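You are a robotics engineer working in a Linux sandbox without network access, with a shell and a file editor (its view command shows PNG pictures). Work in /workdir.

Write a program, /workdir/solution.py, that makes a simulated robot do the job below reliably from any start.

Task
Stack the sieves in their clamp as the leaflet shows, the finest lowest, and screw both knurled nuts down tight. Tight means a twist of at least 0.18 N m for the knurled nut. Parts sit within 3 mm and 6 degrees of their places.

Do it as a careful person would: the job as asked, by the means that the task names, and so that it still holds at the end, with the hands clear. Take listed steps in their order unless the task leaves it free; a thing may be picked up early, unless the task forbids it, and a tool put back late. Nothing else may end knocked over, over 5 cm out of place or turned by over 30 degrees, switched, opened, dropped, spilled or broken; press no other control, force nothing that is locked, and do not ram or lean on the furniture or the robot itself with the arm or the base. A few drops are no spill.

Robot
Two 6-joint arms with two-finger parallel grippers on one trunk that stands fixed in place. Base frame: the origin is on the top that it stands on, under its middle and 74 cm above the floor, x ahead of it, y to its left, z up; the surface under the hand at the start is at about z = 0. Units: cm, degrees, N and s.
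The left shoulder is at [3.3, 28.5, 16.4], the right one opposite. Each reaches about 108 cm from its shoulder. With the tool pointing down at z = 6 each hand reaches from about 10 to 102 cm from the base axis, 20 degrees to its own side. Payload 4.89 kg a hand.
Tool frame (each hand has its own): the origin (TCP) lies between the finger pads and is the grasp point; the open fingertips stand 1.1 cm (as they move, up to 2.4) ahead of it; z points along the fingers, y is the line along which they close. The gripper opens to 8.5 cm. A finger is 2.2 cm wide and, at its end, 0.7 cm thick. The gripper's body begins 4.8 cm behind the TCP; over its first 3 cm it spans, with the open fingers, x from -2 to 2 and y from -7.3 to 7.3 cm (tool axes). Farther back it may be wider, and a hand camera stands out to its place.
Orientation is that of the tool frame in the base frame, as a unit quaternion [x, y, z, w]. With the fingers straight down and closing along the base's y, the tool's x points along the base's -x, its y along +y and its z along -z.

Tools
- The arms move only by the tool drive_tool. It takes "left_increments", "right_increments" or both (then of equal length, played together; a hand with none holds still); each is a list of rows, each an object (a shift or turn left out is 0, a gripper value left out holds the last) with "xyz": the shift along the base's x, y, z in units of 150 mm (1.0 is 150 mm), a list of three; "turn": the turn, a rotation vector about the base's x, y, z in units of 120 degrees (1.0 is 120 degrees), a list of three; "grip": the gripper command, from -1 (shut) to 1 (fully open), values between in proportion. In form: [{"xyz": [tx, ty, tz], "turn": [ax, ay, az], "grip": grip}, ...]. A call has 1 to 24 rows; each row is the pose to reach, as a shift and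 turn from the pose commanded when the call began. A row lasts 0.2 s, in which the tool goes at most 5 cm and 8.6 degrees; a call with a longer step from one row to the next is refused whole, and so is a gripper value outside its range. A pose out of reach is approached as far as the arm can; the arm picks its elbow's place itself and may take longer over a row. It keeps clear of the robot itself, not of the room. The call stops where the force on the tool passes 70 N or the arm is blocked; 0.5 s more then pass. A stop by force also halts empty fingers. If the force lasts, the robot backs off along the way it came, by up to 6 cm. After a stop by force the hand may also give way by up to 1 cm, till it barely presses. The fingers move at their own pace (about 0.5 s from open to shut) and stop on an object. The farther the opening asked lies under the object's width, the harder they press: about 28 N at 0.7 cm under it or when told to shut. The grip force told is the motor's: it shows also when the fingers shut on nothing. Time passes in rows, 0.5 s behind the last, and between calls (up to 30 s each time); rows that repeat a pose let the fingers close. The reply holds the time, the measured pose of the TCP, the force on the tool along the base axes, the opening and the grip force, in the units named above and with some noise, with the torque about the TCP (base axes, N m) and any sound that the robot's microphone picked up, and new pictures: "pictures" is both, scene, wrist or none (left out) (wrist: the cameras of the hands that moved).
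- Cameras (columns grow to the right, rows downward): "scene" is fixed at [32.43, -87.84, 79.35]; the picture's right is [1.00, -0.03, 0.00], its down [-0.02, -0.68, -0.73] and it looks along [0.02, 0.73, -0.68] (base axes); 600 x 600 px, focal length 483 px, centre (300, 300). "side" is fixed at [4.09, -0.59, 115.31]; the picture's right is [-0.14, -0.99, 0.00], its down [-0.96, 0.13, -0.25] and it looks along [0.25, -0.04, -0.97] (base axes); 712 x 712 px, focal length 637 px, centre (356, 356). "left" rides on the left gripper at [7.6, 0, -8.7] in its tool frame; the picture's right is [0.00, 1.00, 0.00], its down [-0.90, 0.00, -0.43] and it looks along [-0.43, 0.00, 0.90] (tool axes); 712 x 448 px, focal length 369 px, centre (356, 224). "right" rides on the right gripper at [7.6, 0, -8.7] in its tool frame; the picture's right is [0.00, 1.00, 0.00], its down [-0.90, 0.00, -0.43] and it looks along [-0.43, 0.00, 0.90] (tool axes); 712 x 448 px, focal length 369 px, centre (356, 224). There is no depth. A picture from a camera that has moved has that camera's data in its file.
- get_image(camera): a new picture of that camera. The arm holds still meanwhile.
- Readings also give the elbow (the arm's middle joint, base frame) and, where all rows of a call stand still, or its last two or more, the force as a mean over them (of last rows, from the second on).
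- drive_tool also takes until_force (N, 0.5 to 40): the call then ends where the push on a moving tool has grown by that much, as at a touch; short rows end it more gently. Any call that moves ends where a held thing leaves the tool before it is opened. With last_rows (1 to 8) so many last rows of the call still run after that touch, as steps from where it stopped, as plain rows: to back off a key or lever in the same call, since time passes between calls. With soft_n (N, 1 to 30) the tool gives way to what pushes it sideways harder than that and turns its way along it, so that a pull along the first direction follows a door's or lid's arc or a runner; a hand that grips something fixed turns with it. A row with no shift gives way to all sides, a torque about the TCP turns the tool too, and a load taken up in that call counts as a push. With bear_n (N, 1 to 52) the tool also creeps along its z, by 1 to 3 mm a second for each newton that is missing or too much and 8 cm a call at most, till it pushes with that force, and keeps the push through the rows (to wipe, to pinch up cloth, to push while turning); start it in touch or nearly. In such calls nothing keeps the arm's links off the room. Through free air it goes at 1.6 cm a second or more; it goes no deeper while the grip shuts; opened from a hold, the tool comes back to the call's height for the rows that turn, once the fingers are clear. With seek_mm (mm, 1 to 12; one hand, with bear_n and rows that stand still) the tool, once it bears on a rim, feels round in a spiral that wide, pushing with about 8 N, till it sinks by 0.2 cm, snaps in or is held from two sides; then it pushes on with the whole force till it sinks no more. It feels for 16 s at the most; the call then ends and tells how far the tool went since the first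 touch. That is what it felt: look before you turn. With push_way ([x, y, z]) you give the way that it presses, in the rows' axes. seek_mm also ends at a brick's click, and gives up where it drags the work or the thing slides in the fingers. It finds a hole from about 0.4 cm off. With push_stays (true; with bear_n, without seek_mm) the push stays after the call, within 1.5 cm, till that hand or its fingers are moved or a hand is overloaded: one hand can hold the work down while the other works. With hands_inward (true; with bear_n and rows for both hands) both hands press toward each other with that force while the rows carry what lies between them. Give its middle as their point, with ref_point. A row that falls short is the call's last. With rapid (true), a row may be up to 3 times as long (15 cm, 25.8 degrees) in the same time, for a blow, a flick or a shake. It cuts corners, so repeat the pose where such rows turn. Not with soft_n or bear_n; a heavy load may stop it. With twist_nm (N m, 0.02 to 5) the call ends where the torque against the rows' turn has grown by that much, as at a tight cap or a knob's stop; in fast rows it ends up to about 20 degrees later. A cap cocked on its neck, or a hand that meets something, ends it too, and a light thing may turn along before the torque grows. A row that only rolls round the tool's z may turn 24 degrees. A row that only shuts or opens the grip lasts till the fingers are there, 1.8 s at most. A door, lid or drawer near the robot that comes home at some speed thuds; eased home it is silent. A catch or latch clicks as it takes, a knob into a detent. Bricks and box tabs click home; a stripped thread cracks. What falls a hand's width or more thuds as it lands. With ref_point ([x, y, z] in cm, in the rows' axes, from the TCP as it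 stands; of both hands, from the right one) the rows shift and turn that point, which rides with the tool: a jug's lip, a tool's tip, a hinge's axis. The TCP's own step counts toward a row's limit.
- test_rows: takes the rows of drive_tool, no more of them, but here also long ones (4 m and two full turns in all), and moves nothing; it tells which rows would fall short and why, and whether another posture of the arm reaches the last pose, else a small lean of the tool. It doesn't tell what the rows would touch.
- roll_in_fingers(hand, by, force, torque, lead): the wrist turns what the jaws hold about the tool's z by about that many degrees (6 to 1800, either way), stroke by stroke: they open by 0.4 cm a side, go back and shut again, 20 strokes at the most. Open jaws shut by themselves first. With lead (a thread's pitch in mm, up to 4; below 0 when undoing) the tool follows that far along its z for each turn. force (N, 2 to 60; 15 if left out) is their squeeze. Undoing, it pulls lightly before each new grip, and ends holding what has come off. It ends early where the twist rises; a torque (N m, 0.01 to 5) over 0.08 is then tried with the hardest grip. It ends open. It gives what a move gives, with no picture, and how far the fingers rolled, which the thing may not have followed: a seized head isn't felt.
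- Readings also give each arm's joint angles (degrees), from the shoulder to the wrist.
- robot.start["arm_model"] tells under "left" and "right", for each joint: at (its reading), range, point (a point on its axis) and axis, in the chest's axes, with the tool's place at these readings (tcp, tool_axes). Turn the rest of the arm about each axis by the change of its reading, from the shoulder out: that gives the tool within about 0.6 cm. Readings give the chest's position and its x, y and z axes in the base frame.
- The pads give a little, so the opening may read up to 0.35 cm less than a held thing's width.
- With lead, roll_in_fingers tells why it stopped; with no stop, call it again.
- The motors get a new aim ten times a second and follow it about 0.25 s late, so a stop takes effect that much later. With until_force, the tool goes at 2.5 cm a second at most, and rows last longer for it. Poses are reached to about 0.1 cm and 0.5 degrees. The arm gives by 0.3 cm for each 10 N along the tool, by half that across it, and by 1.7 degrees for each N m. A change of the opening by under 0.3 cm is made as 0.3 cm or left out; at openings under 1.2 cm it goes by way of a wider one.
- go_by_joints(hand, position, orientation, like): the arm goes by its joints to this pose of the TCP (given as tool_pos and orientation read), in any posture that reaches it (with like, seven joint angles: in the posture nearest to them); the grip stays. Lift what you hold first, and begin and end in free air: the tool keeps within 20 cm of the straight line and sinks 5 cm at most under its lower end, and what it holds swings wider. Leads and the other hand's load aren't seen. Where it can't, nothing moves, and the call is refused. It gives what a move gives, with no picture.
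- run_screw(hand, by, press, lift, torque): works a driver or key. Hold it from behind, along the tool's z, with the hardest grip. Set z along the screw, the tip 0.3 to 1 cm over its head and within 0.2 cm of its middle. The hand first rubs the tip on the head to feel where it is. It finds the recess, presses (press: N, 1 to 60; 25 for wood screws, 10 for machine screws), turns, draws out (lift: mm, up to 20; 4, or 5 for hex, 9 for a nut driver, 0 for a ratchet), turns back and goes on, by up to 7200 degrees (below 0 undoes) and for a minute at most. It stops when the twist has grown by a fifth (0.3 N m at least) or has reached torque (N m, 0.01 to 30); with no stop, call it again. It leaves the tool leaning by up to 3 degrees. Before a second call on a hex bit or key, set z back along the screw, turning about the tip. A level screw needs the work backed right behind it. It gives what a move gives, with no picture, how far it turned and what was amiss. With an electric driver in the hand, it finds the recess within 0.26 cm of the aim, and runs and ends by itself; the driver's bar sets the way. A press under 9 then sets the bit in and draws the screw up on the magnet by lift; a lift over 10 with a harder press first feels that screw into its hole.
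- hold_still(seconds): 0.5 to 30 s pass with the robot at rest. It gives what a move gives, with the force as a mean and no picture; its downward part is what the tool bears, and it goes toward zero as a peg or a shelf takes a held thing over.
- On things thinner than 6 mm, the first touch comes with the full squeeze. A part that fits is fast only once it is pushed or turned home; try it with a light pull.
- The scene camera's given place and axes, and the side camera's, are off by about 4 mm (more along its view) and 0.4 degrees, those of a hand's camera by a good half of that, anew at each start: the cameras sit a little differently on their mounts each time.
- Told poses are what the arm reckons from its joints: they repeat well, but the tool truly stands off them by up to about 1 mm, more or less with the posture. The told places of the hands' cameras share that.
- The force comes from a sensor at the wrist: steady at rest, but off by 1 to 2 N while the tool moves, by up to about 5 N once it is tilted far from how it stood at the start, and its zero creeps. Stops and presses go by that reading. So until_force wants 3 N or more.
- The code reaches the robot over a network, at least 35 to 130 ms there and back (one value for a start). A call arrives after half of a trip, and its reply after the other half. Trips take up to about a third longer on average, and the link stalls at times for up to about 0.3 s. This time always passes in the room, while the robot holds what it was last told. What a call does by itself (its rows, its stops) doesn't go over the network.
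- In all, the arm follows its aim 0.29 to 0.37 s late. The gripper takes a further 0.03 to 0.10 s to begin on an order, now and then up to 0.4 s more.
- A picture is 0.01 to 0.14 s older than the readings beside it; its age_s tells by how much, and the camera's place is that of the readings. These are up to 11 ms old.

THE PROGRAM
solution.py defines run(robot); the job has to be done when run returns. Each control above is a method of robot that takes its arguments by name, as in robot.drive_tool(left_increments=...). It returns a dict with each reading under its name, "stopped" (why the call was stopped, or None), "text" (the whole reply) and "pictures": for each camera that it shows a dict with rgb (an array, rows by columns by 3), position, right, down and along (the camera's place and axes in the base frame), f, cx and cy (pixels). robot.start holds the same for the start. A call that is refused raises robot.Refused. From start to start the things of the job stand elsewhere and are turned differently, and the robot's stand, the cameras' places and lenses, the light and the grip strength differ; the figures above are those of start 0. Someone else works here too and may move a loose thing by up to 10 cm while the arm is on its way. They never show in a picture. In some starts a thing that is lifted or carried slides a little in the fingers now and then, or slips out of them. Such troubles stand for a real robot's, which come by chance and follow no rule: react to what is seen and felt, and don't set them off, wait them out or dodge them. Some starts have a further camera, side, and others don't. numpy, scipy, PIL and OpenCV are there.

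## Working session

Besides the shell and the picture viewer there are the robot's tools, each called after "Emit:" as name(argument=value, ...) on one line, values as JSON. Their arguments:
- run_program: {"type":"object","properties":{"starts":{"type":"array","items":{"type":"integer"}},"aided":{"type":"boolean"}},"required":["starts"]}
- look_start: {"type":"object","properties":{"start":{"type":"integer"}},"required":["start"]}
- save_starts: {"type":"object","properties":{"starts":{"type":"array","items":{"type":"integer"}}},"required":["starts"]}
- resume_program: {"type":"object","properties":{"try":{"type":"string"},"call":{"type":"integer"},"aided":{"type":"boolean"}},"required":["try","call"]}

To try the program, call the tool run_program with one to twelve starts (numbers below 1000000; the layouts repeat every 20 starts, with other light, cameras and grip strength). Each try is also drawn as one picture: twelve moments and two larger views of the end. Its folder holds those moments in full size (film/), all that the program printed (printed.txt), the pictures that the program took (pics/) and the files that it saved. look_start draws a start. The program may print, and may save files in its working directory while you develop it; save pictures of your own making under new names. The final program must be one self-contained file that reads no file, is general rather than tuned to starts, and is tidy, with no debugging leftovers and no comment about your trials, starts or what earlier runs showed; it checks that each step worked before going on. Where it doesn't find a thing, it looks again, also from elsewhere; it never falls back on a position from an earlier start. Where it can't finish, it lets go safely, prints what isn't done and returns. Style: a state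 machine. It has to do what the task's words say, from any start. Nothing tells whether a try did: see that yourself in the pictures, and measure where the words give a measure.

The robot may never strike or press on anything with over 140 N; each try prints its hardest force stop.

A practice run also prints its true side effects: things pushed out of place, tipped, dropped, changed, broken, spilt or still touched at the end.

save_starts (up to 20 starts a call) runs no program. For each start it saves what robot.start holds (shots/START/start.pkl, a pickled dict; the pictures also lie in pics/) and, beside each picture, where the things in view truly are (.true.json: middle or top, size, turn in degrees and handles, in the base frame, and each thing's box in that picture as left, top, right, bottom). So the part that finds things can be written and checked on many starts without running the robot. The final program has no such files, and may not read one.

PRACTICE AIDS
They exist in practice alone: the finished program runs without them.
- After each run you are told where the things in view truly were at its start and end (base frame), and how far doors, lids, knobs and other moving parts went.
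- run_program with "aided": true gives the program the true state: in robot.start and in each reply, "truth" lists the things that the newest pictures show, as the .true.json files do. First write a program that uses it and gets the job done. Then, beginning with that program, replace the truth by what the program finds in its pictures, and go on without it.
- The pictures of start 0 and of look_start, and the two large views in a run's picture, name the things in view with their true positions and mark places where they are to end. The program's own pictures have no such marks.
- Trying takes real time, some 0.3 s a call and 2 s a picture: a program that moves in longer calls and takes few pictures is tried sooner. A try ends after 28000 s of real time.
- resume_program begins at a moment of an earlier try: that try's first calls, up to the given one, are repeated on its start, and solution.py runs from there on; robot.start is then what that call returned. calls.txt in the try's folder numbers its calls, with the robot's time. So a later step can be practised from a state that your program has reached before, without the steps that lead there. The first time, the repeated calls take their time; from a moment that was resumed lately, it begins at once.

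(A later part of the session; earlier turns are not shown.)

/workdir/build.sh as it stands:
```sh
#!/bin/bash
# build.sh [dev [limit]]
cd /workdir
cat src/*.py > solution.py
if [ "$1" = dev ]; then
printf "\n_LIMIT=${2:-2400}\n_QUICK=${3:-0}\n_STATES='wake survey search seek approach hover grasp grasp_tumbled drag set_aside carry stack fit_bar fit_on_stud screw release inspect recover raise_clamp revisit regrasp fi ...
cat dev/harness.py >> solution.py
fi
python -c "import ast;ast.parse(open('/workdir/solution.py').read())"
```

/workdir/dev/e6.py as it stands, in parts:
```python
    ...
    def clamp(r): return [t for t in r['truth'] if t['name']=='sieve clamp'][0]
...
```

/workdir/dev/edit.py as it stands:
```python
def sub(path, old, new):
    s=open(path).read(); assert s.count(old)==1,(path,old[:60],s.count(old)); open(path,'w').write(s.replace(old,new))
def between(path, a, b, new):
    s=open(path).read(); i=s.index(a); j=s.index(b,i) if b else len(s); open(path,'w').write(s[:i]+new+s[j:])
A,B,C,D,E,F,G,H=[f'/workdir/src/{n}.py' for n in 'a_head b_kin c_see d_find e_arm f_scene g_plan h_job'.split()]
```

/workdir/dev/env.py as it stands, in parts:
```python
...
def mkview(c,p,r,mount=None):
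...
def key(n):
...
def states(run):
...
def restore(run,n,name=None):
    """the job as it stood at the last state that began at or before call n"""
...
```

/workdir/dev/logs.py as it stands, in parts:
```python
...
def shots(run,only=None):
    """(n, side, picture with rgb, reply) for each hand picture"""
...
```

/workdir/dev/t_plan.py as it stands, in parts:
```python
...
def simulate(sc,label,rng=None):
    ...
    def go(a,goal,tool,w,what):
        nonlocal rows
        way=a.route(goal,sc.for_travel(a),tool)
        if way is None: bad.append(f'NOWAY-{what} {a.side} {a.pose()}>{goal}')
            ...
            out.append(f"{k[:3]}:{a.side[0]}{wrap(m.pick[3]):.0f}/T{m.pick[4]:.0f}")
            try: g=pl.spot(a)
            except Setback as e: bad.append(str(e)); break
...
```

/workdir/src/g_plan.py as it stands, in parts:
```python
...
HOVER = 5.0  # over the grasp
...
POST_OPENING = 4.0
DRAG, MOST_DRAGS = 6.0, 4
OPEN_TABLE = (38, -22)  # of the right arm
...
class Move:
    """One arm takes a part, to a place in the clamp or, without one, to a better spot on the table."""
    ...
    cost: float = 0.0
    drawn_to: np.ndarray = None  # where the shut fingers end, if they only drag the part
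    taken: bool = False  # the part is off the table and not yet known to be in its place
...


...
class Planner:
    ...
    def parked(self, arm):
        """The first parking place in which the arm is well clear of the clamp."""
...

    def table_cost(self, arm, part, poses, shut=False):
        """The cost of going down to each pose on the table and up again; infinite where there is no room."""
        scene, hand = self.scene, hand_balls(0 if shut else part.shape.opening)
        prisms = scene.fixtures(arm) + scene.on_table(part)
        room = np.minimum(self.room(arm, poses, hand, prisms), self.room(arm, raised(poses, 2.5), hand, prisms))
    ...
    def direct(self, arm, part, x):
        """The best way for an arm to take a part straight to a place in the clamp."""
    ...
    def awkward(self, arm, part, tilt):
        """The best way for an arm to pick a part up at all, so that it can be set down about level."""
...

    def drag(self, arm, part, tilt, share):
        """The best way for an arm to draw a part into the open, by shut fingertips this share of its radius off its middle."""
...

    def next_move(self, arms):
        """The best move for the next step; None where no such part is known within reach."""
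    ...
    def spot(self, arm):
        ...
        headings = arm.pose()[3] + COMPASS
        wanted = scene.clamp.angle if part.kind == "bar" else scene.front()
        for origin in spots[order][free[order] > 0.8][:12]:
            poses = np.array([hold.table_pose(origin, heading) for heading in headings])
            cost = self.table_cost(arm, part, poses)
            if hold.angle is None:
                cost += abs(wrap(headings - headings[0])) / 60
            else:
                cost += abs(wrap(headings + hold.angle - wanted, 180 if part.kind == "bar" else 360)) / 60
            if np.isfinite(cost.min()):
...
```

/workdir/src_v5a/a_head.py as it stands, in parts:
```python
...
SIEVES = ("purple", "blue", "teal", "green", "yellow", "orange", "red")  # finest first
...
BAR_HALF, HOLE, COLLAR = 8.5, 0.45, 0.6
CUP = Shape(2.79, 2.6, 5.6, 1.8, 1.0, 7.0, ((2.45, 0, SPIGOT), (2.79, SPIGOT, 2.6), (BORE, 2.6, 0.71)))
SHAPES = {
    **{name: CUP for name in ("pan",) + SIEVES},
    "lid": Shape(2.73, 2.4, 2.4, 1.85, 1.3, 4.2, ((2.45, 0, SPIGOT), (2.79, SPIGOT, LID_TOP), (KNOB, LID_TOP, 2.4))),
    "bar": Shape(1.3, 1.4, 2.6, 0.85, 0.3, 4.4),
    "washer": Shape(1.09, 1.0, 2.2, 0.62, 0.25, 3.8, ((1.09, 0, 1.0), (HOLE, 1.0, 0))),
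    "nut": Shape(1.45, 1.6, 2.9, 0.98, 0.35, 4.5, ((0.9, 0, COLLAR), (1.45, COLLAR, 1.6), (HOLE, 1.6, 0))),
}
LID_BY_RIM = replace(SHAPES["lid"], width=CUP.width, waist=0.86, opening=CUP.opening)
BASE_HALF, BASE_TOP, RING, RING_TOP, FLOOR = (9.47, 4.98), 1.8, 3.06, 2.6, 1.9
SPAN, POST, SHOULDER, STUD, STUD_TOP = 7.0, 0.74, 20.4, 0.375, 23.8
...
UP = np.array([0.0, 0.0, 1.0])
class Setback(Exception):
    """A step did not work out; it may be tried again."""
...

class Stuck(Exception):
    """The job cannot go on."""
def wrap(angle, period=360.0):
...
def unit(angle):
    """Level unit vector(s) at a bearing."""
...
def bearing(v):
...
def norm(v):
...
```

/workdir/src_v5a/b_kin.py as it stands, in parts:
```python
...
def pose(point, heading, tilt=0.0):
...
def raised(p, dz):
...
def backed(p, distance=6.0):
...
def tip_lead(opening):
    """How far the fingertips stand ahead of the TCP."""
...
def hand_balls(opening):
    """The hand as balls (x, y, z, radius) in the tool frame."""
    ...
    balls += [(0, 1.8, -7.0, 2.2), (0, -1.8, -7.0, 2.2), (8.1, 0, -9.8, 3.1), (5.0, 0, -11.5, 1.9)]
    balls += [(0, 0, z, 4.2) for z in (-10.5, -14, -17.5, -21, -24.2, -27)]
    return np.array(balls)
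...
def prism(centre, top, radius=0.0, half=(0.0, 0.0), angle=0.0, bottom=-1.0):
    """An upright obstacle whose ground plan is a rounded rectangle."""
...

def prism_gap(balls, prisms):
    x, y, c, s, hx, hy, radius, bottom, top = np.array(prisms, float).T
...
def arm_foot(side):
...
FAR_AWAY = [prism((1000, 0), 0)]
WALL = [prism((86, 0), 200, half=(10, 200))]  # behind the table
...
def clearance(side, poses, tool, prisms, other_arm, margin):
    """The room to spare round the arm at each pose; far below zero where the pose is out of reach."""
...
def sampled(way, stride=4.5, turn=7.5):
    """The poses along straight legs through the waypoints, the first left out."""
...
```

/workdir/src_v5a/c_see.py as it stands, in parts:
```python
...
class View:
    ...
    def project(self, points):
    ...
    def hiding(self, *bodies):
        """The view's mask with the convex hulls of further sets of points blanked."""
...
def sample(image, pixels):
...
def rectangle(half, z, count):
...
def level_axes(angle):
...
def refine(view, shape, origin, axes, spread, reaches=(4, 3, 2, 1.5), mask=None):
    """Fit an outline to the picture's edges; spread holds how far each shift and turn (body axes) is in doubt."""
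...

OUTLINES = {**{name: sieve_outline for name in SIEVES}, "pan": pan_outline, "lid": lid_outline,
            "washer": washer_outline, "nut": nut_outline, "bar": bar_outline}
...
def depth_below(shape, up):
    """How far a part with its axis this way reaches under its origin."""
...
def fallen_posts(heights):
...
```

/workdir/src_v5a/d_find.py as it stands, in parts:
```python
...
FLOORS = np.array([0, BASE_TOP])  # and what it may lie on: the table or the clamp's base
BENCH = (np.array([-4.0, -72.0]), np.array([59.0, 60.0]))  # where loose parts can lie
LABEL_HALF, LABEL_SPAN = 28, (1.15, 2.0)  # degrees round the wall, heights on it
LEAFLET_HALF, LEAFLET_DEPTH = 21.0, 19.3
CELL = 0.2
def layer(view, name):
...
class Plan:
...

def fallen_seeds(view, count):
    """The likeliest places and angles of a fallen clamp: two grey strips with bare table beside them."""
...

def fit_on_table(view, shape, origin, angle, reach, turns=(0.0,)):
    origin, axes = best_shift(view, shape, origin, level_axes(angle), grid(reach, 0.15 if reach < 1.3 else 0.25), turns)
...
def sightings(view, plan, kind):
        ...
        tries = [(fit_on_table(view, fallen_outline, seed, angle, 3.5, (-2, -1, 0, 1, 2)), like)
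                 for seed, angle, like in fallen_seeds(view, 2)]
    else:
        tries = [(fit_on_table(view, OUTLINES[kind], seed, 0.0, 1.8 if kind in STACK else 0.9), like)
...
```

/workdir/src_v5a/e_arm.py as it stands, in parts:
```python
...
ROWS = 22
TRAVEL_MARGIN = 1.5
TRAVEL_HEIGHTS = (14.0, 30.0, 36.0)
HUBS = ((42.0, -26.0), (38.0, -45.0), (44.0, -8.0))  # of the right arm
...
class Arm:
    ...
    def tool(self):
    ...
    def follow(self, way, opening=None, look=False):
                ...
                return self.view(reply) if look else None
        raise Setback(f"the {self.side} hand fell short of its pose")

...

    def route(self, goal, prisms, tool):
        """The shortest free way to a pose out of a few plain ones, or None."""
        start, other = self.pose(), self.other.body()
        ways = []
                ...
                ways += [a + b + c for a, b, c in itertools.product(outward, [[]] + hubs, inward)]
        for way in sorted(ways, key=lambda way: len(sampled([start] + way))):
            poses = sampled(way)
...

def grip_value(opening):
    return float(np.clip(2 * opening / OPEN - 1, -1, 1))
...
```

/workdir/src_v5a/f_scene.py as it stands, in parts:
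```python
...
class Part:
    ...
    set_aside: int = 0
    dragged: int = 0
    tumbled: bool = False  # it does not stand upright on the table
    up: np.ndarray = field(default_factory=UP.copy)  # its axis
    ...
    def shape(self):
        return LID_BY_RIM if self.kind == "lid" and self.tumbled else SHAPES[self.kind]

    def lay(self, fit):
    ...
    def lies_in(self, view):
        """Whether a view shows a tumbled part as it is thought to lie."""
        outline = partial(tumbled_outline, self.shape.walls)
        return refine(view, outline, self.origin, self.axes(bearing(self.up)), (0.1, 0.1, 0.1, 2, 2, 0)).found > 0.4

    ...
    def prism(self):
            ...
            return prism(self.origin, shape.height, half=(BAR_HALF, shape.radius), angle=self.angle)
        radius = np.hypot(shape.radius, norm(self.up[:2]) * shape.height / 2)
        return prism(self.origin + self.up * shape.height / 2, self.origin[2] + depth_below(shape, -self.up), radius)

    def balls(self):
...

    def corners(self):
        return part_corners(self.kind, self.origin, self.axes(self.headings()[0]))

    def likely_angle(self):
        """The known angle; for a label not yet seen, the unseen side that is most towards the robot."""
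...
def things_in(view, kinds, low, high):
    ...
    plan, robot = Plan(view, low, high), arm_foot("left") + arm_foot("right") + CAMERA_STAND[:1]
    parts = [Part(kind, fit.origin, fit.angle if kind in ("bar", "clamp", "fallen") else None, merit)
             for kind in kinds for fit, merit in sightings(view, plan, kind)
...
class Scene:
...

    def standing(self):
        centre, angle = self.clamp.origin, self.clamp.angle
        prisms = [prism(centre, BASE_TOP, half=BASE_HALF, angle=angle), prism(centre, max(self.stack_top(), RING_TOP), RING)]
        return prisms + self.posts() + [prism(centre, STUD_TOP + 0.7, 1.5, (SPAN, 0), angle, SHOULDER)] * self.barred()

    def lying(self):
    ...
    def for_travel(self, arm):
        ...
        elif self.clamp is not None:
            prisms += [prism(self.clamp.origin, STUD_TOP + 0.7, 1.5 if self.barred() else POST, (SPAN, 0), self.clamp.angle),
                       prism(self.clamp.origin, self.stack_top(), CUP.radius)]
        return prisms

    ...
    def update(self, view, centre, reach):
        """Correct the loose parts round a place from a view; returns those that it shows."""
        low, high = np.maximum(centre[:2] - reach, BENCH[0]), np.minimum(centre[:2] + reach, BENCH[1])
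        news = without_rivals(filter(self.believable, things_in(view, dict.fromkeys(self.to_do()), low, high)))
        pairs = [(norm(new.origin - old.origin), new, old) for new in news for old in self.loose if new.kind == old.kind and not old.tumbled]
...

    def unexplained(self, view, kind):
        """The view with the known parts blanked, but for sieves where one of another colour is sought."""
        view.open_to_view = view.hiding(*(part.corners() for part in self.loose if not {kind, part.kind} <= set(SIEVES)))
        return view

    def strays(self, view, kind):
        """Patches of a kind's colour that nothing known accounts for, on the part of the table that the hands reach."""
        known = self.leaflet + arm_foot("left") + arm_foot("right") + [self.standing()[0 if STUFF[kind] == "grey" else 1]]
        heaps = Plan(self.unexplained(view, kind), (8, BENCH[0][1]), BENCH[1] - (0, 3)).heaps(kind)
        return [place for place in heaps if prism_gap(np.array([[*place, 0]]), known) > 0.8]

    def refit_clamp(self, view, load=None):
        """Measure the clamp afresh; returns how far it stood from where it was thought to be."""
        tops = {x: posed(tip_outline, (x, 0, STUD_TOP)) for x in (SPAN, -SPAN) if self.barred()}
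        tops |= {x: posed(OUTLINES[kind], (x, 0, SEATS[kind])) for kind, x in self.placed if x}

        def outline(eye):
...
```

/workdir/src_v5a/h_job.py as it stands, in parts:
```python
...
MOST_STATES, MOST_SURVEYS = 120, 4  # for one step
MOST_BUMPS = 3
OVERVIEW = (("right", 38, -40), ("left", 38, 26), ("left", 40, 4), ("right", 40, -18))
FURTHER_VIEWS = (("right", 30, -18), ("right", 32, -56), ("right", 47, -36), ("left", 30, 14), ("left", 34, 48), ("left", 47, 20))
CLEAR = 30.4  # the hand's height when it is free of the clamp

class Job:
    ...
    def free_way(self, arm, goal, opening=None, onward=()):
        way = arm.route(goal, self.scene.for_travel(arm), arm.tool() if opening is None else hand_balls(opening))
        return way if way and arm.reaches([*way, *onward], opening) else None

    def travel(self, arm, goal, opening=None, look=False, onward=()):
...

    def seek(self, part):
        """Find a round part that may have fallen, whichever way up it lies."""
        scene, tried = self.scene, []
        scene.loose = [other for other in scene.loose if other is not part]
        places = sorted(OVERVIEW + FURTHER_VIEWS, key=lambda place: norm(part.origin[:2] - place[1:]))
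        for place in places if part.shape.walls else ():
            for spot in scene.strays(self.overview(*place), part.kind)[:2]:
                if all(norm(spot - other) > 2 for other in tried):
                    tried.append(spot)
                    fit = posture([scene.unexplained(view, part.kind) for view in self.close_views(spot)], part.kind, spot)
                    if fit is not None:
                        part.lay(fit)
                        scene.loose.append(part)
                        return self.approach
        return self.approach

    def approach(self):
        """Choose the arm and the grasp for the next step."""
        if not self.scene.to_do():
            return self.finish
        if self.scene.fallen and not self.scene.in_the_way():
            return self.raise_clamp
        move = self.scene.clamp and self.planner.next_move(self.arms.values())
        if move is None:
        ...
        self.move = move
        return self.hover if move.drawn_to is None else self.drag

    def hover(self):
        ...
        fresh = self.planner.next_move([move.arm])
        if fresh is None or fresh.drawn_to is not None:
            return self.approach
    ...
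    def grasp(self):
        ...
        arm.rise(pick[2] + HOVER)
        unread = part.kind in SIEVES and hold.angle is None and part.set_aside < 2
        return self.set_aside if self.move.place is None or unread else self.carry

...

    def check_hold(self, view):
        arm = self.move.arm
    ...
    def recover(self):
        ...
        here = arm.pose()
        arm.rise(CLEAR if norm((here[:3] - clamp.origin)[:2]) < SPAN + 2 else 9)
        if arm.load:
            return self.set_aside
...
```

View /workdir/pics/m.png

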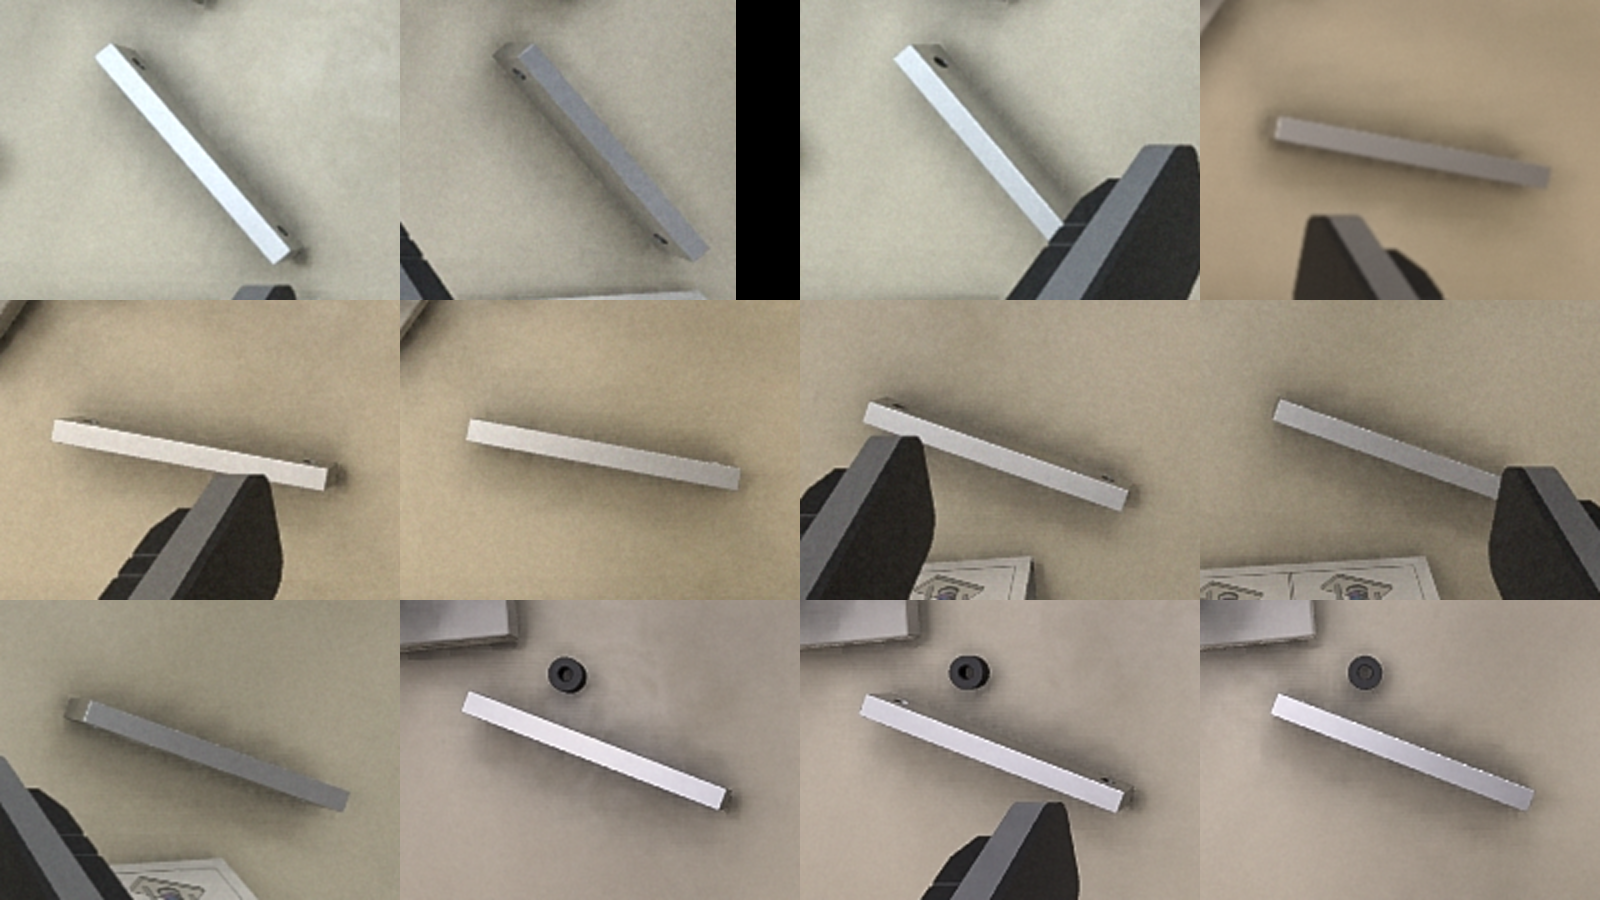

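```bash
cd /workdir/dev; nproc; sed -i 's/try: g=pl.spot(a)/try: g=a.load.table_pose(*pl.spot(a))/' t_plan.py; time python t_plan.py real > /tmp/plan_real_a.txt 2>&1; cat /tmp/plan_real_a.txt | cut -c1-200; time python t_plan.py 0 80 > /tmp/plan_syn_a.txt 2>&1; cut -c1-250 /tmp/plan_syn_a.txt
```

```text
2
0 blu:l0/T-15 tea:r-20/T-45 yel:r30/T-15 red:r45/T-35 0 [] 540 9.5
1 tea:r75/T-15 gre:l-5/T-15 lid:l-55/T-25 0 [] 532 8.5
2 yel:r30/T-25 red:r10/T-15 lid:l-45/T-15 was:r0/T-15 0 [] 541 9.4
3 yel:r25/T-15 lid:l-30/T-15 0 [] 519 6.5
4 blu:l15/T-15 gre:l-35/T-15 ora:l-10/T-15 red:r45/T-25 lid:l-45/T-35 0 [] 532 10.4
5 tea:r25/T-15 gre:l5/T-15 red:r55/T-15 lid:l-65/T-15 nut:r25/T-15 0 [] 553 10.9
6 tea:r-45/T-15 yel:r40/T-15 red:r85/T-25 lid:l-30/T-15 was:r50/T-15 0 [] 533 10.7
7 tea:r-45/T-15 yel:r55/T-15 red:r-25/T-15 lid:l-15/T-15 0 [] 528 9.7
8 tea:r-60/T-25 yel:r70/T-45 red:r-10/T-45 was:r-10/T-35 was:r-75/T-25 0 [] 628 10.7
9 yel:r40/T-15 red:r85/T-25 lid:l-35/T-15 was:r0/T-15 0 [] 515 9.7
10 tea:r-60/T-35 yel:r0/T-35 red:r-15/T-45 0 [] 593 8.3
11 tea:r80/T-25 gre:l-40/T-15 red:r0/T-15 lid:l-75/T-25 was:l-30/T-15 0 [] 575 10.8
12 tea:r-20/T-15 gre:l-10/T-15 red:r10/T-15 lid:l-40/T-35 0 [] 538 9.4
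13 blu:l5/T-15 tea:r-45/T-15 yel:r-35/T-15 lid:l-35/T-15 0 [] 512 10.1
14 ora:l10/T0 swing:left[ 51.34  22.89   2.79  41.   -51.8 ] tea:r-40/T-35 yel:r60/T-25 red:r-10/T-25 0 [] 571 10.7
15 tea:r-10/T-15 gre:l-45/T-15 lid:l-25/T-15 0 [] 513 8.6
16 tea:r-45/T-15 yel:r-15/T-15 red:r85/T-25 lid:l-40/T-15 0 [] 589 9.9
17 lid:l-5/T-35 0 [] 435 5.6
18 tea:r-20/T-15 yel:r50/T-25 red:r-5/T-15 lid:l-30/T-15 was:r-50/T-15 0 [] 543 11.2
19 tea:r0/T-15 gre:l-30/T-15 ora:l0/T-15 red:r60/T-25 lid:l-65/T-35 0 [] 564 11.1
10 [ 24.66 -19.34] -116 pur:r-110/T-25 tea:r-65/T-15 yel:r95/T-35 red:r25/T-15 was:r35/T-25 was:r35/T-15 6 ['NOWAY-pick right [ 54. -46.  37.   0.   0.]>[ 32.82 -50.12   8.16 250.   -25.  ]', 'NOWAY-escape right [  32.82  -50.12   30.   -110.    -25.
17 [ 24.29 -19.88] -102 pan:l-55/T0 pur:r-135/T-25 tea:r-70/T-15 yel:r-15/T-45 red:r5/T-15 6 ['NOWAY-pick right [ 24.29 -19.88  29.59  22.56   0.  ]>[ 33.65 -53.82   8.16 225.   -25.  ]', 'NOWAY-escape right [  33.65  -53.82   30.   -135.    -25.  ]>
18 [ 28.74 -10.44] -121 pan:l-170/T15 red:r-30/T-15 lid:l-60/T-15 2 ['NOWAY-pick left [ 28.74 -10.44  29.59 -65.71   0.  ]>[  32.19  -44.11    7.99 -425.21    0.  ]', 'NOWAY-clamp left [ 32.19 -44.11   7.99 -65.21   0.  ]>[ 28.74 -10.44  29.59 -70.71
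27 [ 25.51 -20.76] -105 pur:r-110/T-25 tea:r-65/T-25 yel:r0/T-45 red:r0/T-55 nut:r-20/T-15 nut:r-25/T-15 6 ['NOWAY-pick right [ 52. -52.  37.   0.   0.]>[ 30.55 -51.53   8.16 250.   -25.  ]', 'NOWAY-escape right [  30.55  -51.53   30.   -110.    -25.
31 [ 23.54 -19.65] -96 pan:l-45/T0 pur:r5/T-15 tea:r-35/T-25 yel:r15/T-35 red:r-50/T-45 was:r20/T-25 6 ['NOWAY-pick right [ 23.54 -19.65  29.59  39.24   0.  ]>[ 14.64 -56.09   8.16 325.   -25.  ]', 'NOWAY-escape right [ 14.64 -56.09  30.   -35.   -25
51 [ 25.46 -20.49] -112 tea:r-105/T-15 yel:r20/T-25 red:r50/T-15 was:r-25/T-15 was:r-25/T-15 3 ['NOWAY-pick right [ 25.46 -20.49  29.59  13.25   0.  ]>[ 29.2  -54.87   8.14 255.   -15.  ]', 'NOWAY-escape right [  29.2   -54.87   30.   -105.    -15.  
65 [27.15 -0.25] -111 gre:l-20/T-15 lid:l-30/T-15 2 ['NOWAY-pick left [27.15 -0.25 29.59 13.64  0.  ]>[  32.72  -43.02    7.99 -373.49    0.  ]', 'NOWAY-clamp left [ 32.72 -43.02   7.99 -13.49   0.  ]>[ 27.15  -0.25  29.59 -56.36   0.  ]'] 454 7.5
72 [ 23.05 -20.54] -119 pur:r60/T-25 tea:r-70/T-25 yel:r-5/T-25 red:r-50/T-45 was:r-10/T-15 6 ['NOWAY-pick right [ 23.05 -20.54  29.59   6.31   0.  ]>[ 21.51 -56.38   8.16 290.   -25.  ]', 'NOWAY-escape right [ 21.51 -56.38  30.   -70.   -25.  ]>[ 54
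79 [ 23.57 -19.15] -124 tea:r-130/T-15 yel:r25/T-35 red:r30/T-35 was:r5/T-15 nut:r-65/T15 3 ['NOWAY-pick right [ 23.57 -19.15  29.59   1.29   0.  ]>[ 33.07 -51.48   8.14 230.   -15.  ]', 'NOWAY-escape right [  33.07  -51.48   30.   -130.    -15.  ]>[
real	1m37.858s
user	2m49.302s
sys	0m21.079s

real	7m16.490s
user	12m44.082s
sys	1m28.600s
```

```bash
cd /workdir/dev; cat > e1.py <<'E'
exec(open('edit.py').read())
# hand model
sub(B,'''    balls += [(0, 0, z, 4.2) for z in''','''    balls += [(-4.4, y, z, 1.4) for y in (0.8, -0.8) for z in (-9.0, -10.3, -11.6)]  # a box opposite the camera
    balls += [(0, 0, z, 4.2) for z in''')
sub(B,'''def prism_gap(balls, prisms):''','''def prism_corners(prism):
    """Points a little outside a prism."""
    x, y, c, s, hx, hy, radius, bottom, top = prism
    ring = unit(np.arange(10.0, 360, 20))
    plan = ((radius + 0.2) * ring + np.sign(ring) * [hx, hy, 0]) @ [[c, s, 0], [-s, c, 0], UP] + [x, y, 0]
    return np.vstack([plan + max(bottom, 0) * UP, plan + top * UP])


def prism_gap(balls, prisms):''')
# shapes
sub(A,'''LID_BY_RIM = replace(SHAPES["lid"], width=CUP.width, waist=0.86, opening=CUP.opening)
''','''TUMBLED = {**SHAPES, "lid": replace(SHAPES["lid"], width=CUP.width, waist=0.86, opening=CUP.opening),  # taken by its rim
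           "bar": replace(SHAPES["bar"], radius=0.7, height=2.6)}  # on its edge
''')
sub(A,'''class Stuck(Exception):''','''class Shortfall(Setback):
    """An arm did not get as far as it was told."""


class Stuck(Exception):''')
sub(C,'''OUTLINES = {**''','''def edgewise_outline(eye):
    """The upper face of a bar that stands on its edge."""
    return rectangle((BAR_HALF, TUMBLED["bar"].radius), TUMBLED["bar"].height, 70)


OUTLINES = {**''')
between(D,'def fallen_seeds','def fit_on_table','''def strip_seeds(view, strips, count):
    """The likeliest places and angles of a thing with grey strips along its y that have bare table beside them."""
    grey = layer(view, "grey").astype(np.float32) * view.open_to_view
    places = np.dstack(np.meshgrid(*map(np.arange, *BENCH, (0.8, 0.8)), [0])).reshape(-1, 1, 3)
    seeds = []
    for angle in np.arange(0.0, 360, 4):
        on, left, right = (sample(grey, view.project(places + (strips + [x, 0, 0]) @ level_axes(angle).T)).mean(1)
                           for x in (0, 1.8, -1.8))
        score = on - np.maximum(left, right)
        seeds.append((places[score.argmax(), 0], angle, score.max()))
    return sorted((seed for seed in seeds if seed[2] > 0.5), key=lambda seed: -seed[2])[:count]


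''')
sub(D,'''for seed, angle, like in fallen_seeds(view, 2)]
''','''for seed, angle, like in strip_seeds(view, fallen_posts(np.linspace(7, 19, 5)), 2)]
    elif kind == "edgewise":
        strip = np.linspace(-7, 7, 8)[:, None] * unit(90.0) + TUMBLED["bar"].height * UP
        tries = [(fit_on_table(view, edgewise_outline, seed, angle + 90, 2.5, (-2, -1, 0, 1, 2)), like)
                 for seed, angle, like in strip_seeds(view, strip, 3)]
''')
sub(D,'''BENCH = (np.array([-4.0, -72.0]), np.array([59.0, 60.0]))  # where loose parts can lie
''','''BENCH = (np.array([-4.0, -72.0]), np.array([59.0, 60.0]))  # where loose parts can lie
ROLLING_GROUND = (np.array([8.0, -66.0]), np.array([76.0, 57.0]))  # and where the hands can fetch one that has fallen
''')
# arm
sub(E,'''raise Setback(f"the {self.side} hand fell short of its pose")''','''raise Shortfall(f"the {self.side} hand fell short of its pose")''')
sub(E,'''    def route(self, goal, prisms, tool):
        """The shortest free way to a pose out of a few plain ones, or None."""
''','''    def routes(self, goal, prisms, tool):
        """The free ways to a pose out of a few plain ones: first those with more room at their ends, and the shorter."""
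''')
between(E,'        for way in sorted(ways','def grip_value','''        ways.sort(key=lambda way: len(sampled([start] + way)))
        for end_margin, way in itertools.product(END_MARGINS, ways):
            poses = sampled(way, 2.5, 5.0)
            near_end = np.minimum(*(norm(poses[:, :2] - p[:2]) for p in (start, goal))) < 3
            margin = np.where(near_end, end_margin, TRAVEL_MARGIN)
            rising = clearance(self.side, sampled([start, way[0]]), tool, FAR_AWAY, other, 0) > -2
            if rising.all() and (clearance(self.side, poses, tool, prisms, other, margin) > -0.1).all():
                legs = [(a, b) for a, b in zip([start] + way, way) if norm(b - a) > 1e-6]
                yield [p for a, b in legs for p in [(a + b) / 2] * int(abs(b[3] - a[3]) > 170) + [b]] or [way[-1]]


''')
sub(E,'TRAVEL_MARGIN = 1.5\n','TRAVEL_MARGIN, END_MARGINS = 1.5, (0.7, 0.1)\n')
# scene
sub(F,'''    dragged: int = 0
''','''    nudges: list = field(default_factory=list)  # the ways in which it has been nudged
''')
sub(F,'''        return LID_BY_RIM if self.kind == "lid" and self.tumbled else SHAPES[self.kind]
''','''        return (TUMBLED if self.tumbled else SHAPES)[self.kind]

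    @property
    def on_edge(self):
        return self.tumbled and (self.kind == "bar" or abs(self.up[2]) < 0.5)

    @property
    def middle(self):
        return self.origin + self.up * self.shape.height / 2

    @property
    def spread(self):
        """How far it may reach from its middle across the table; of the bar, across its length."""
        return np.hypot(self.shape.radius, norm(self.up[:2]) * self.shape.height / 2)
''')
sub(F,'''        outline = partial(tumbled_outline, self.shape.walls)
        return refine(view, outline, self.origin, self.axes(bearing(self.up)), (0.1''','''        outline = edgewise_outline if self.kind == "bar" else partial(tumbled_outline, self.shape.walls)
        return refine(view, outline, self.origin, self.axes(self.headings()[0]), (0.1''')
sub(F,'''        radius = np.hypot(shape.radius, norm(self.up[:2]) * shape.height / 2)
        return prism(self.origin + self.up * shape.height / 2, self.origin[2] + depth_below(shape, -self.up), radius)
''','''        return prism(self.middle, self.origin[2] + depth_below(shape, -self.up), self.spread)
''')
sub(F,'''    def corners(self):
        return part_corners(self.kind, self.origin, self.axes(self.headings()[0]))

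''','')
sub(F,'''    def standing(self):
        centre, angle = self.clamp.origin, self.clamp.angle
        prisms = [prism(centre, BASE_TOP, half=BASE_HALF, angle=angle), prism(centre, max(self.stack_top(), RING_TOP), RING)]
        return prisms + self.posts() + [prism(centre, STUD_TOP + 0.7, 1.5, (SPAN, 0), angle, SHOULDER)] * self.barred()
''','''    def head(self, bottom):
        """The bar and what comes on it, once it is there."""
        half = (BAR_HALF, SHAPES["nut"].radius)
        return [prism(self.clamp.origin, STUD_TOP + 0.7, 0, half, self.clamp.angle, bottom)] * self.barred()

    def standing(self):
        centre, angle = self.clamp.origin, self.clamp.angle
        prisms = [prism(centre, BASE_TOP, half=BASE_HALF, angle=angle), prism(centre, max(self.stack_top(), RING_TOP), RING)]
        return prisms + self.posts() + self.head(SHOULDER)
''')
sub(F,'''            prisms += [prism(self.clamp.origin, STUD_TOP + 0.7, 1.5 if self.barred() else POST, (SPAN, 0), self.clamp.angle),
                       prism(self.clamp.origin, self.stack_top(), CUP.radius)]
''','''            prisms += [prism(self.clamp.origin, STUD_TOP + 0.7, POST, (SPAN, 0), self.clamp.angle),
                       prism(self.clamp.origin, self.stack_top(), CUP.radius), *self.head(0)]
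''')
sub(F,'''        low, high = np.maximum(centre[:2] - reach, BENCH[0]), np.minimum(centre[:2] + reach, BENCH[1])
''','''        low, high = np.maximum(centre[:2] - reach, BENCH[0]), np.clip(BENCH[1], centre[:2] + 3, centre[:2] + reach)
''')
between(F,'    def unexplained','    def refit_clamp','''    def unexplained(self, view, kind):
        """The view with the known things blanked that might pass for a part of this kind."""
        known = [part.prism() for part in self.loose if not {kind, part.kind} <= set(SIEVES)]
        if kind not in SIEVES and not self.fallen:
            known += self.standing()[kind in ("washer", "nut"):]
        view.open_to_view = view.hiding(*map(prism_corners, known))
        return view

    def strays(self, view, kind):
        """Patches of a kind's colour that nothing known accounts for."""
        view.open_to_view = view.hiding(np.vstack([prism_corners(step) for step in self.leaflet])[...])
        known = self.leaflet + arm_foot("left") + arm_foot("right") + [self.standing()[0 if STUFF[kind] == "grey" else 1]]
        heaps = Plan(self.unexplained(view, kind), *ROLLING_GROUND).heaps(kind)
        return [place for place in heaps if prism_gap(np.array([[*place, 0]]), known) > 0.8]

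''')
sub(F,"for step in self.leaflet])[...])","for step in self.leaflet]))")
sub(F,'''fit.angle if kind in ("bar", "clamp", "fallen") else None, merit)''','''None if kind in STUFF else fit.angle, merit)''')
# planner
sub(G,'DRAG, MOST_DRAGS = 6.0, 4','NUDGE, MOST_NUDGES = 6.0, 4')
sub(G,'''    drawn_to: np.ndarray = None  # where the shut fingers end, if they only drag the part''','''    stroke: np.ndarray = None  # how the shut fingers move, if they only nudge the part''')
between(G,'    def table_cost','        prisms = scene.fixtures(arm) + scene.on_table(part)','''    def table_cost(self, arm, part, poses, opening=None):
        """The cost of going down to each pose on the table and up again; infinite where there is no room."""
        scene, hand = self.scene, hand_balls(part.shape.opening if opening is None else opening)
''')
between(G,'    def drag(','    def next_move','''    def strokes(self, part):
        """Starts, ways and costs for shut fingertips: they push a part over that is on edge, and draw another by its top."""
        scene, turns = self.scene, np.array([90.0, -90] + [0, 180] * (part.kind != "bar"))
        ways = unit(part.headings()[0] + turns if part.on_edge else COMPASS)
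        balls = part.balls() + np.linspace(0, np.pad(NUDGE * ways, ((0, 0), (0, 1))), 5)[:, :, None]
        room = np.minimum(prism_gap(balls, WALL + scene.leaflet + arm_foot("left") + arm_foot("right") + scene.on_table(part)), 3)
        costs = norm((part.origin + NUDGE * ways)[:, :2] - (OPEN_TABLE[0], 0)) / 8 - room.sum(0) / 2 + ways @ part.up
        costs += sum(5 * (ways @ tried > 0.8) for tried in part.nudges)
        if part.on_edge:
            behind, top = part.spread + 1.7, part.middle + SHAPES[part.kind].radius / 2 * UP
            return [(top - behind * way, (behind + 1.8) * way, cost) for way, cost in zip(ways, costs)]
        way = ways[costs.argmin()]
        return [(part.middle + share * part.shape.radius * way, NUDGE * way, 4 * share) for share in (0, 0.4)]

    def nudge(self, arm, part, tilt, tips, way, cost):
        """The best way for an arm to make such a stroke."""
        scene, stroke = self.scene, pose(way, 0)
        starts = np.array([backed(pose(tips, heading, tilt), tip_lead(0)) for heading in COMPASS])
        cost += abs(tilt) / 25 + norm(tips[:2] - self.parked(arm)[:2]) / 40
        cost += self.table_cost(arm, None if part.on_edge else part, starts, 0.0)
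        for share in np.linspace(0.25, 1, 4):
            cost[self.room(arm, starts + share * stroke, hand_balls(0), scene.fixtures(arm) + scene.on_table(part)) < 0] = np.inf
        return Move(arm, part, starts[cost.argmin()], cost=cost.min(), stroke=stroke)

    def options(self, arms):
        """Groups of moves, the most useful first: to the clamp, to a better spot, with a neighbour out of the way, and by a nudge."""
        def lifts(parts):
            return [self.awkward(arm, part, tilt) for arm in arms for part in parts for tilt in TILTS
                    if not (part.kind == "bar" and part.on_edge)]

        scene, kind = self.scene, self.scene.to_do()[0]
        parts = scene.in_the_way()
        if not parts:
            parts = [part for part in scene.loose if part.kind == kind]
            yield [self.direct(arm, part, x) for arm in arms for part in parts if not part.tumbled for x in scene.free_places(kind)]
        yield lifts(parts)
        yield lifts([other for other in scene.loose if not other.set_aside
                     and any(other is not part and prism_gap(other.balls(), [part.prism()]) < 3 for part in parts)])
        yield [self.nudge(arm, part, tilt, *stroke) for part in parts if len(part.nudges) < MOST_NUDGES
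               for stroke in self.strokes(part) for arm in arms for tilt in TILTS]

''')
sub(G,'''        wanted = scene.clamp.angle if part.kind == "bar" else scene.front()
''','''        wanted = scene.clamp.angle if part.kind == "bar" else scene.front()
        hidden = part.kind in SIEVES and hold.angle is None and not part.tumbled  # then the label faces away from the camera
        angle = 0.0 if hidden else hold.angle
''')
sub(G,'''            if hold.angle is None:
                cost += abs(wrap(headings - headings[0])) / 60
            else:
                cost += abs(wrap(headings + hold.angle - wanted''','''            if angle is None:
                cost += abs(wrap(headings - headings[0])) / 60
            else:
                cost += abs(wrap(headings + angle - wanted''')
# job
sub(H,'''        way = arm.route(goal, self.scene.for_travel(arm), arm.tool() if opening is None else hand_balls(opening))
        return way if way and arm.reaches([*way, *onward], opening) else None
''','''        ways = arm.routes(goal, self.scene.for_travel(arm), arm.tool() if opening is None else hand_balls(opening))
        return next((way for way in itertools.islice(ways, MOST_WAYS) if arm.reaches([*way, *onward], opening)), None)
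''')
sub(H,'MOST_BUMPS = 3\n','MOST_BUMPS, MOST_WAYS, MOST_SET_ASIDE = 3, 6, 7\n')
sub(H,'CLEAR = 30.4','FAR_VIEWS = (("right", 56, -46), ("left", 56, 40))\nCLEAR = 30.4')
between(H,'    def seek(self','    def approach','''    def seek(self, part):
        """Find a part that may have fallen, whichever way up it lies."""
        scene, tried = self.scene, []
        scene.loose = [other for other in scene.loose if other is not part]
        for place in sorted(OVERVIEW + FURTHER_VIEWS + FAR_VIEWS, key=lambda place: norm(part.origin[:2] - place[1:])):
            view = self.overview(*place)
            if scene.shows_bar(view, part) if part.kind == "bar" else self.shows_round(view, part, tried):
                scene.loose.append(part)
                break
        return self.approach

    def shows_round(self, view, part, tried):
        """Take a close look at what might be a round part in a view, but for the spots already tried."""
        for spot in self.scene.strays(view, part.kind)[:2]:
            if all(norm(spot - other) > 2 for other in tried):
                tried.append(spot)
                fit = posture([self.scene.unexplained(view, part.kind) for view in self.close_views(spot)], part.kind, spot)
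                if fit is not None:
                    part.lay(fit)
                    return True
        return False

''')
sub(F,'''    def refit_clamp(self''','''    def shows_bar(self, view, bar):
        """Whether a view shows the bar, flat or on its edge; if so, it takes on that place."""
        for seen in things_in(self.unexplained(view, "bar"), ("bar", "edgewise"), *BENCH):
            if seen.merit > 0.4 and self.believable(seen):
                bar.origin, bar.angle, bar.tumbled = seen.origin, seen.angle, seen.kind != "bar"
                return True
        return False

    def refit_clamp(self''')
sub(H,'return self.hover if move.drawn_to is None else self.drag','return self.hover if move.stroke is None else self.nudge')
sub(H,'fresh.drawn_to is not None','fresh.stroke is not None')
sub(H,'part.set_aside < 2\n','part.set_aside < MOST_SET_ASIDE\n')
between(H,'    def drag(self','    def check_hold','''    def nudge(self):
        """With the shut fingertips, shift a part that cannot be taken as it lies."""
        move, arm, part = self.move, self.move.arm, self.move.part
        self.park(arm.other)
        self.travel(arm, raised(move.pick, HOVER), 0.0, onward=[move.pick, move.pick + move.stroke])
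        part.nudges.append(unit(bearing(move.stroke)))
        touched = arm.feel([raised(move.pick, -0.2)], 0.2)
        if not part.on_edge:
            arm.wipe(move.stroke, 4.0)
        elif not touched:
            arm.feel([move.pick + move.stroke], 0.4, 6.0)
        lift = 0.0 if part.on_edge and not touched else 2.5
        arm.follow([raised(arm.pose(), lift), raised(move.pick, lift), raised(move.pick, HOVER)])
        return partial(self.seek, part)

''')
sub(H,'''        arm.rise(CLEAR if norm((here[:3] - clamp.origin)[:2]) < SPAN + 2 else 9)
''','''        with suppress(Shortfall):
            arm.rise(CLEAR if norm((here[:3] - clamp.origin)[:2]) < SPAN + 2 else 9)
''')
E
python e1.py; cd ..; sed -i 's/ drag set_aside/ nudge set_aside/' build.sh; ./build.sh; python dev/names.py; cd dev; sed -i 's/way=a.route(goal,sc.for_travel(a),tool)/way=next(a.routes(goal,sc.for_travel(a),tool),None)/' t_plan.py; time python t_plan.py real > /tmp/plan_real_b.txt 2>&1; diff /tmp/plan_real_a.txt /tmp/plan_real_b.txt | cut -c1-200
```

```text
undefined {}
unused []
attrs ['Refused', 'T', 'all', 'append', 'argmax', 'argmin', 'as_matrix', 'as_rotvec', 'astype', 'clear', 'copy', 'count', 'fromkeys', 'get', 'join', 'max', 'min', 'pop', 'reduce', 'remove', 'reshape', 'solve', 'sort', 'start', 'sum', 'tolist', 'values']
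longest line 144 lines 2185
1,20c1,20
< 0 blu:l0/T-15 tea:r-20/T-45 yel:r30/T-15 red:r45/T-35 0 [] 540 9.5
< 1 tea:r75/T-15 gre:l-5/T-15 lid:l-55/T-25 0 [] 532 8.5
< 2 yel:r30/T-25 red:r10/T-15 lid:l-45/T-15 was:r0/T-15 0 [] 541 9.4
< 3 yel:r25/T-15 lid:l-30/T-15 0 [] 519 6.5
< 4 blu:l15/T-15 gre:l-35/T-15 ora:l-10/T-15 red:r45/T-25 lid:l-45/T-35 0 [] 532 10.4
< 5 tea:r25/T-15 gre:l5/T-15 red:r55/T-15 lid:l-65/T-15 nut:r25/T-15 0 [] 553 10.9
< 6 tea:r-45/T-15 yel:r40/T-15 red:r85/T-25 lid:l-30/T-15 was:r50/T-15 0 [] 533 10.7
< 7 tea:r-45/T-15 yel:r55/T-15 red:r-25/T-15 lid:l-15/T-15 0 [] 528 9.7
< 8 tea:r-60/T-25 yel:r70/T-45 red:r-10/T-45 was:r-10/T-35 was:r-75/T-25 0 [] 628 10.7
< 9 yel:r40/T-15 red:r85/T-25 lid:l-35/T-15 was:r0/T-15 0 [] 515 9.7
< 10 tea:r-60/T-35 yel:r0/T-35 red:r-15/T-45 0 [] 593 8.3
< 11 tea:r80/T-25 gre:l-40/T-15 red:r0/T-15 lid:l-75/T-25 was:l-30/T-15 0 [] 575 10.8
< 12 tea:r-20/T-15 gre:l-10/T-15 red:r10/T-15 lid:l-40/T-35 0 [] 538 9.4
< 13 blu:l5/T-15 tea:r-45/T-15 yel:r-35/T-15 lid:l-35/T-15 0 [] 512 10.1
< 14 ora:l10/T0 swing:left[ 51.34  22.89   2.79  41.   -51.8 ] tea:r-40/T-35 yel:r60/T-25 red:r-10/T-25 0 [] 571 10.7
< 15 tea:r-10/T-15 gre:l-45/T-15 lid:l-25/T-15 0 [] 513 8.6
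< 16 tea:r-45/T-15 yel:r-15/T-15 red:r85/T-25 lid:l-40/T-15 0 [] 589 9.9
< 17 lid:l-5/T-35 0 [] 435 5.6
< 18 tea:r-20/T-15 yel:r50/T-25 red:r-5/T-15 lid:l-30/T-15 was:r-50/T-15 0 [] 543 11.2
< 19 tea:r0/T-15 gre:l-30/T-15 ora:l0/T-15 red:r60/T-25 lid:l-65/T-35 0 [] 564 11.1
---
> 0 blu:l0/T-15 tea:r-20/T-45 yel:r30/T-15 red:r45/T-35 0 [] 540 8.9
> 1 tea:r75/T-15 gre:l-5/T-15 lid:l-55/T-25 0 [] 532 7.7
> 2 yel:r30/T-25 red:r10/T-15 lid:l-45/T-15 was:r0/T-15 0 [] 541 9.5
> 3 yel:r25/T-15 lid:l-30/T-15 0 [] 519 6.8
> 4 blu:l15/T-15 gre:l-35/T-15 ora:l-10/T-15 red:r45/T-25 lid:l-45/T-35 0 [] 532 11.9
> 5 tea:r25/T-15 gre:l5/T-15 red:r55/T-15 lid:l-65/T-15 nut:r25/T-15 0 [] 553 9.8
> 6 tea:r-45/T-15 yel:r40/T-15 red:r85/T-25 lid:l-30/T-15 was:r50/T-15 0 [] 533 10.9
> 7 tea:r-45/T-15 yel:r55/T-15 red:r-25/T-15 lid:l-15/T-15 0 [] 528 11.1
> 8 tea:r-60/T-25 yel:r70/T-45 red:r-10/T-45 was:r-10/T-35 was:r-70/T-25 0 [] 628 13.2
> 9 yel:r40/T-15 red:r85/T-25 lid:l-35/T-15 was:r0/T-15 was:r0/T-15 0 [] 567 12.9
> 10 tea:r-60/T-35 yel:r0/T-35 red:r-15/T-45 0 [] 595 7.9
> 11 tea:r80/T-25 gre:l-40/T-15 red:r0/T-15 lid:l-75/T-25 was:l-30/T-15 0 [] 577 11.6
> 12 tea:r-20/T-15 gre:l-10/T-15 red:r10/T-15 lid:l-40/T-35 0 [] 542 9.1
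> 13 blu:l5/T-15 tea:r-45/T-15 yel:r-35/T-15 lid:l-35/T-15 0 [] 535 10.5
> 14 ora:l5/T0 swing:left[ 51.41  22.95   2.65  41.   -61.8 ] tea:r-40/T-35 yel:r60/T-25 red:r-10/T-25 0 [] 573 9.2
> 15 tea:r-10/T-15 gre:l-45/T-15 lid:l-25/T-15 0 [] 513 6.9
> 16 pan:l-150/T25 tea:r-45/T-15 yel:r-15/T-15 red:r85/T-25 lid:l-40/T-15 0 [] 651 10.4
> 17 lid:l-5/T-35 0 [] 435 5.1
> 18 tea:r-20/T-15 yel:r50/T-25 red:r-5/T-15 lid:l-30/T-15 was:r-50/T-15 0 [] 544 9.8
> 19 tea:r0/T-15 gre:l-30/T-15 ora:l0/T-15 red:r60/T-25 lid:l-65/T-35 0 [] 565 9.4
real	1m37.542s
user	3m0.624s
sys	0m10.828s
```

```bash
cd /workdir/dev; cat > t_bar.py <<'E'
from env import *
from multiprocessing import Pool
def one(s):
    run=f'/workdir/runs/031_start{s}'; S=states(run); out=[]
    ns=[x[0] for x in S if x[1] in('survey','seek') and len(x[2]['placed'])<=9 and ('bar' not in [p['kind'] for p in x[2]['loose']]) and x[0]>600]
    if not ns: return out
    cnt=0
    for k,c,p,r in shots(run,range(ns[0],ns[-1]+24)):
        if abs(r[c+'_tool_pos'][2]-37)>0.5 or k%3==0: continue
        job=restore(run,k); sc=job.scene; sc.loose=[q for q in sc.loose if q.kind!='bar']
        v=mkview(c,p,r,job.arms[c].camera); t=[t for t in r['truth'] if key(t['name'])=='bar']
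        bar=Part('bar',np.zeros(3)); t0=time.time(); ok=sc.shows_bar(v,bar)
        if ok and t: out.append(f"{s} {k} err {bar.origin[:2]-t[0]['centre'][:2]} {wrap(bar.angle-t[0]['yaw'],180):.1f} tumbled {bar.tumbled} true tilt {t[0]['tilt']} {time.time()-t0:.1f}s")
        elif ok: out.append(f'{s} {k} FALSE {bar.origin}')
        else: out.append(f"{s} {k} none; true {[(t['centre'],t['tilt'],v.project(np.array(t['centre']))) for t in t]}")
        cnt+=1
        if cnt>=9: break
    return out
cv2.setNumThreads(1)
with Pool(2) as P:
    for o in P.imap(one,(2,3,9,18,0,7,12)): print('\n'.join(o),flush=True)
E
time python t_bar.py
```

```text
multiprocessing.pool.RemoteTraceback: 
"""
Traceback (most recent call last):
  File "/workdir/dev/t_bar.py", line 10, in one
    job=restore(run,k); sc=job.scene; sc.loose=[q for q in sc.loose if q.kind!='bar']
  File "/workdir/dev/env.py", line 47, in restore
    m=dict(S[3]); m['arm']=job.arms[m['arm']['side']]; m['part']=m['arm'].load.part if m['arm'].load else next((p for p in sc.loose if norm(p.origin-m['part']['origin'])<1e-6),_part(m['part'])); job.move=Move(**m)
                                                                                                                                                                                                            ~~~~^^^^^
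TypeError: Move.__init__() got an unexpected keyword argument 'drawn_to'
"""

The above exception was the direct cause of the following exception:

Traceback (most recent call last):
  File "/workdir/dev/t_bar.py", line 21, in <module>
    for o in P.imap(one,(2,3,9,18,0,7,12)): print('\n'.join(o),flush=True)
             ~~~~~~^^^^^^^^^^^^^^^^^^^^^^^
TypeError: Move.__init__() got an unexpected keyword argument 'drawn_to'

real	0m0.537s
user	0m0.878s
sys	0m0.089s
```

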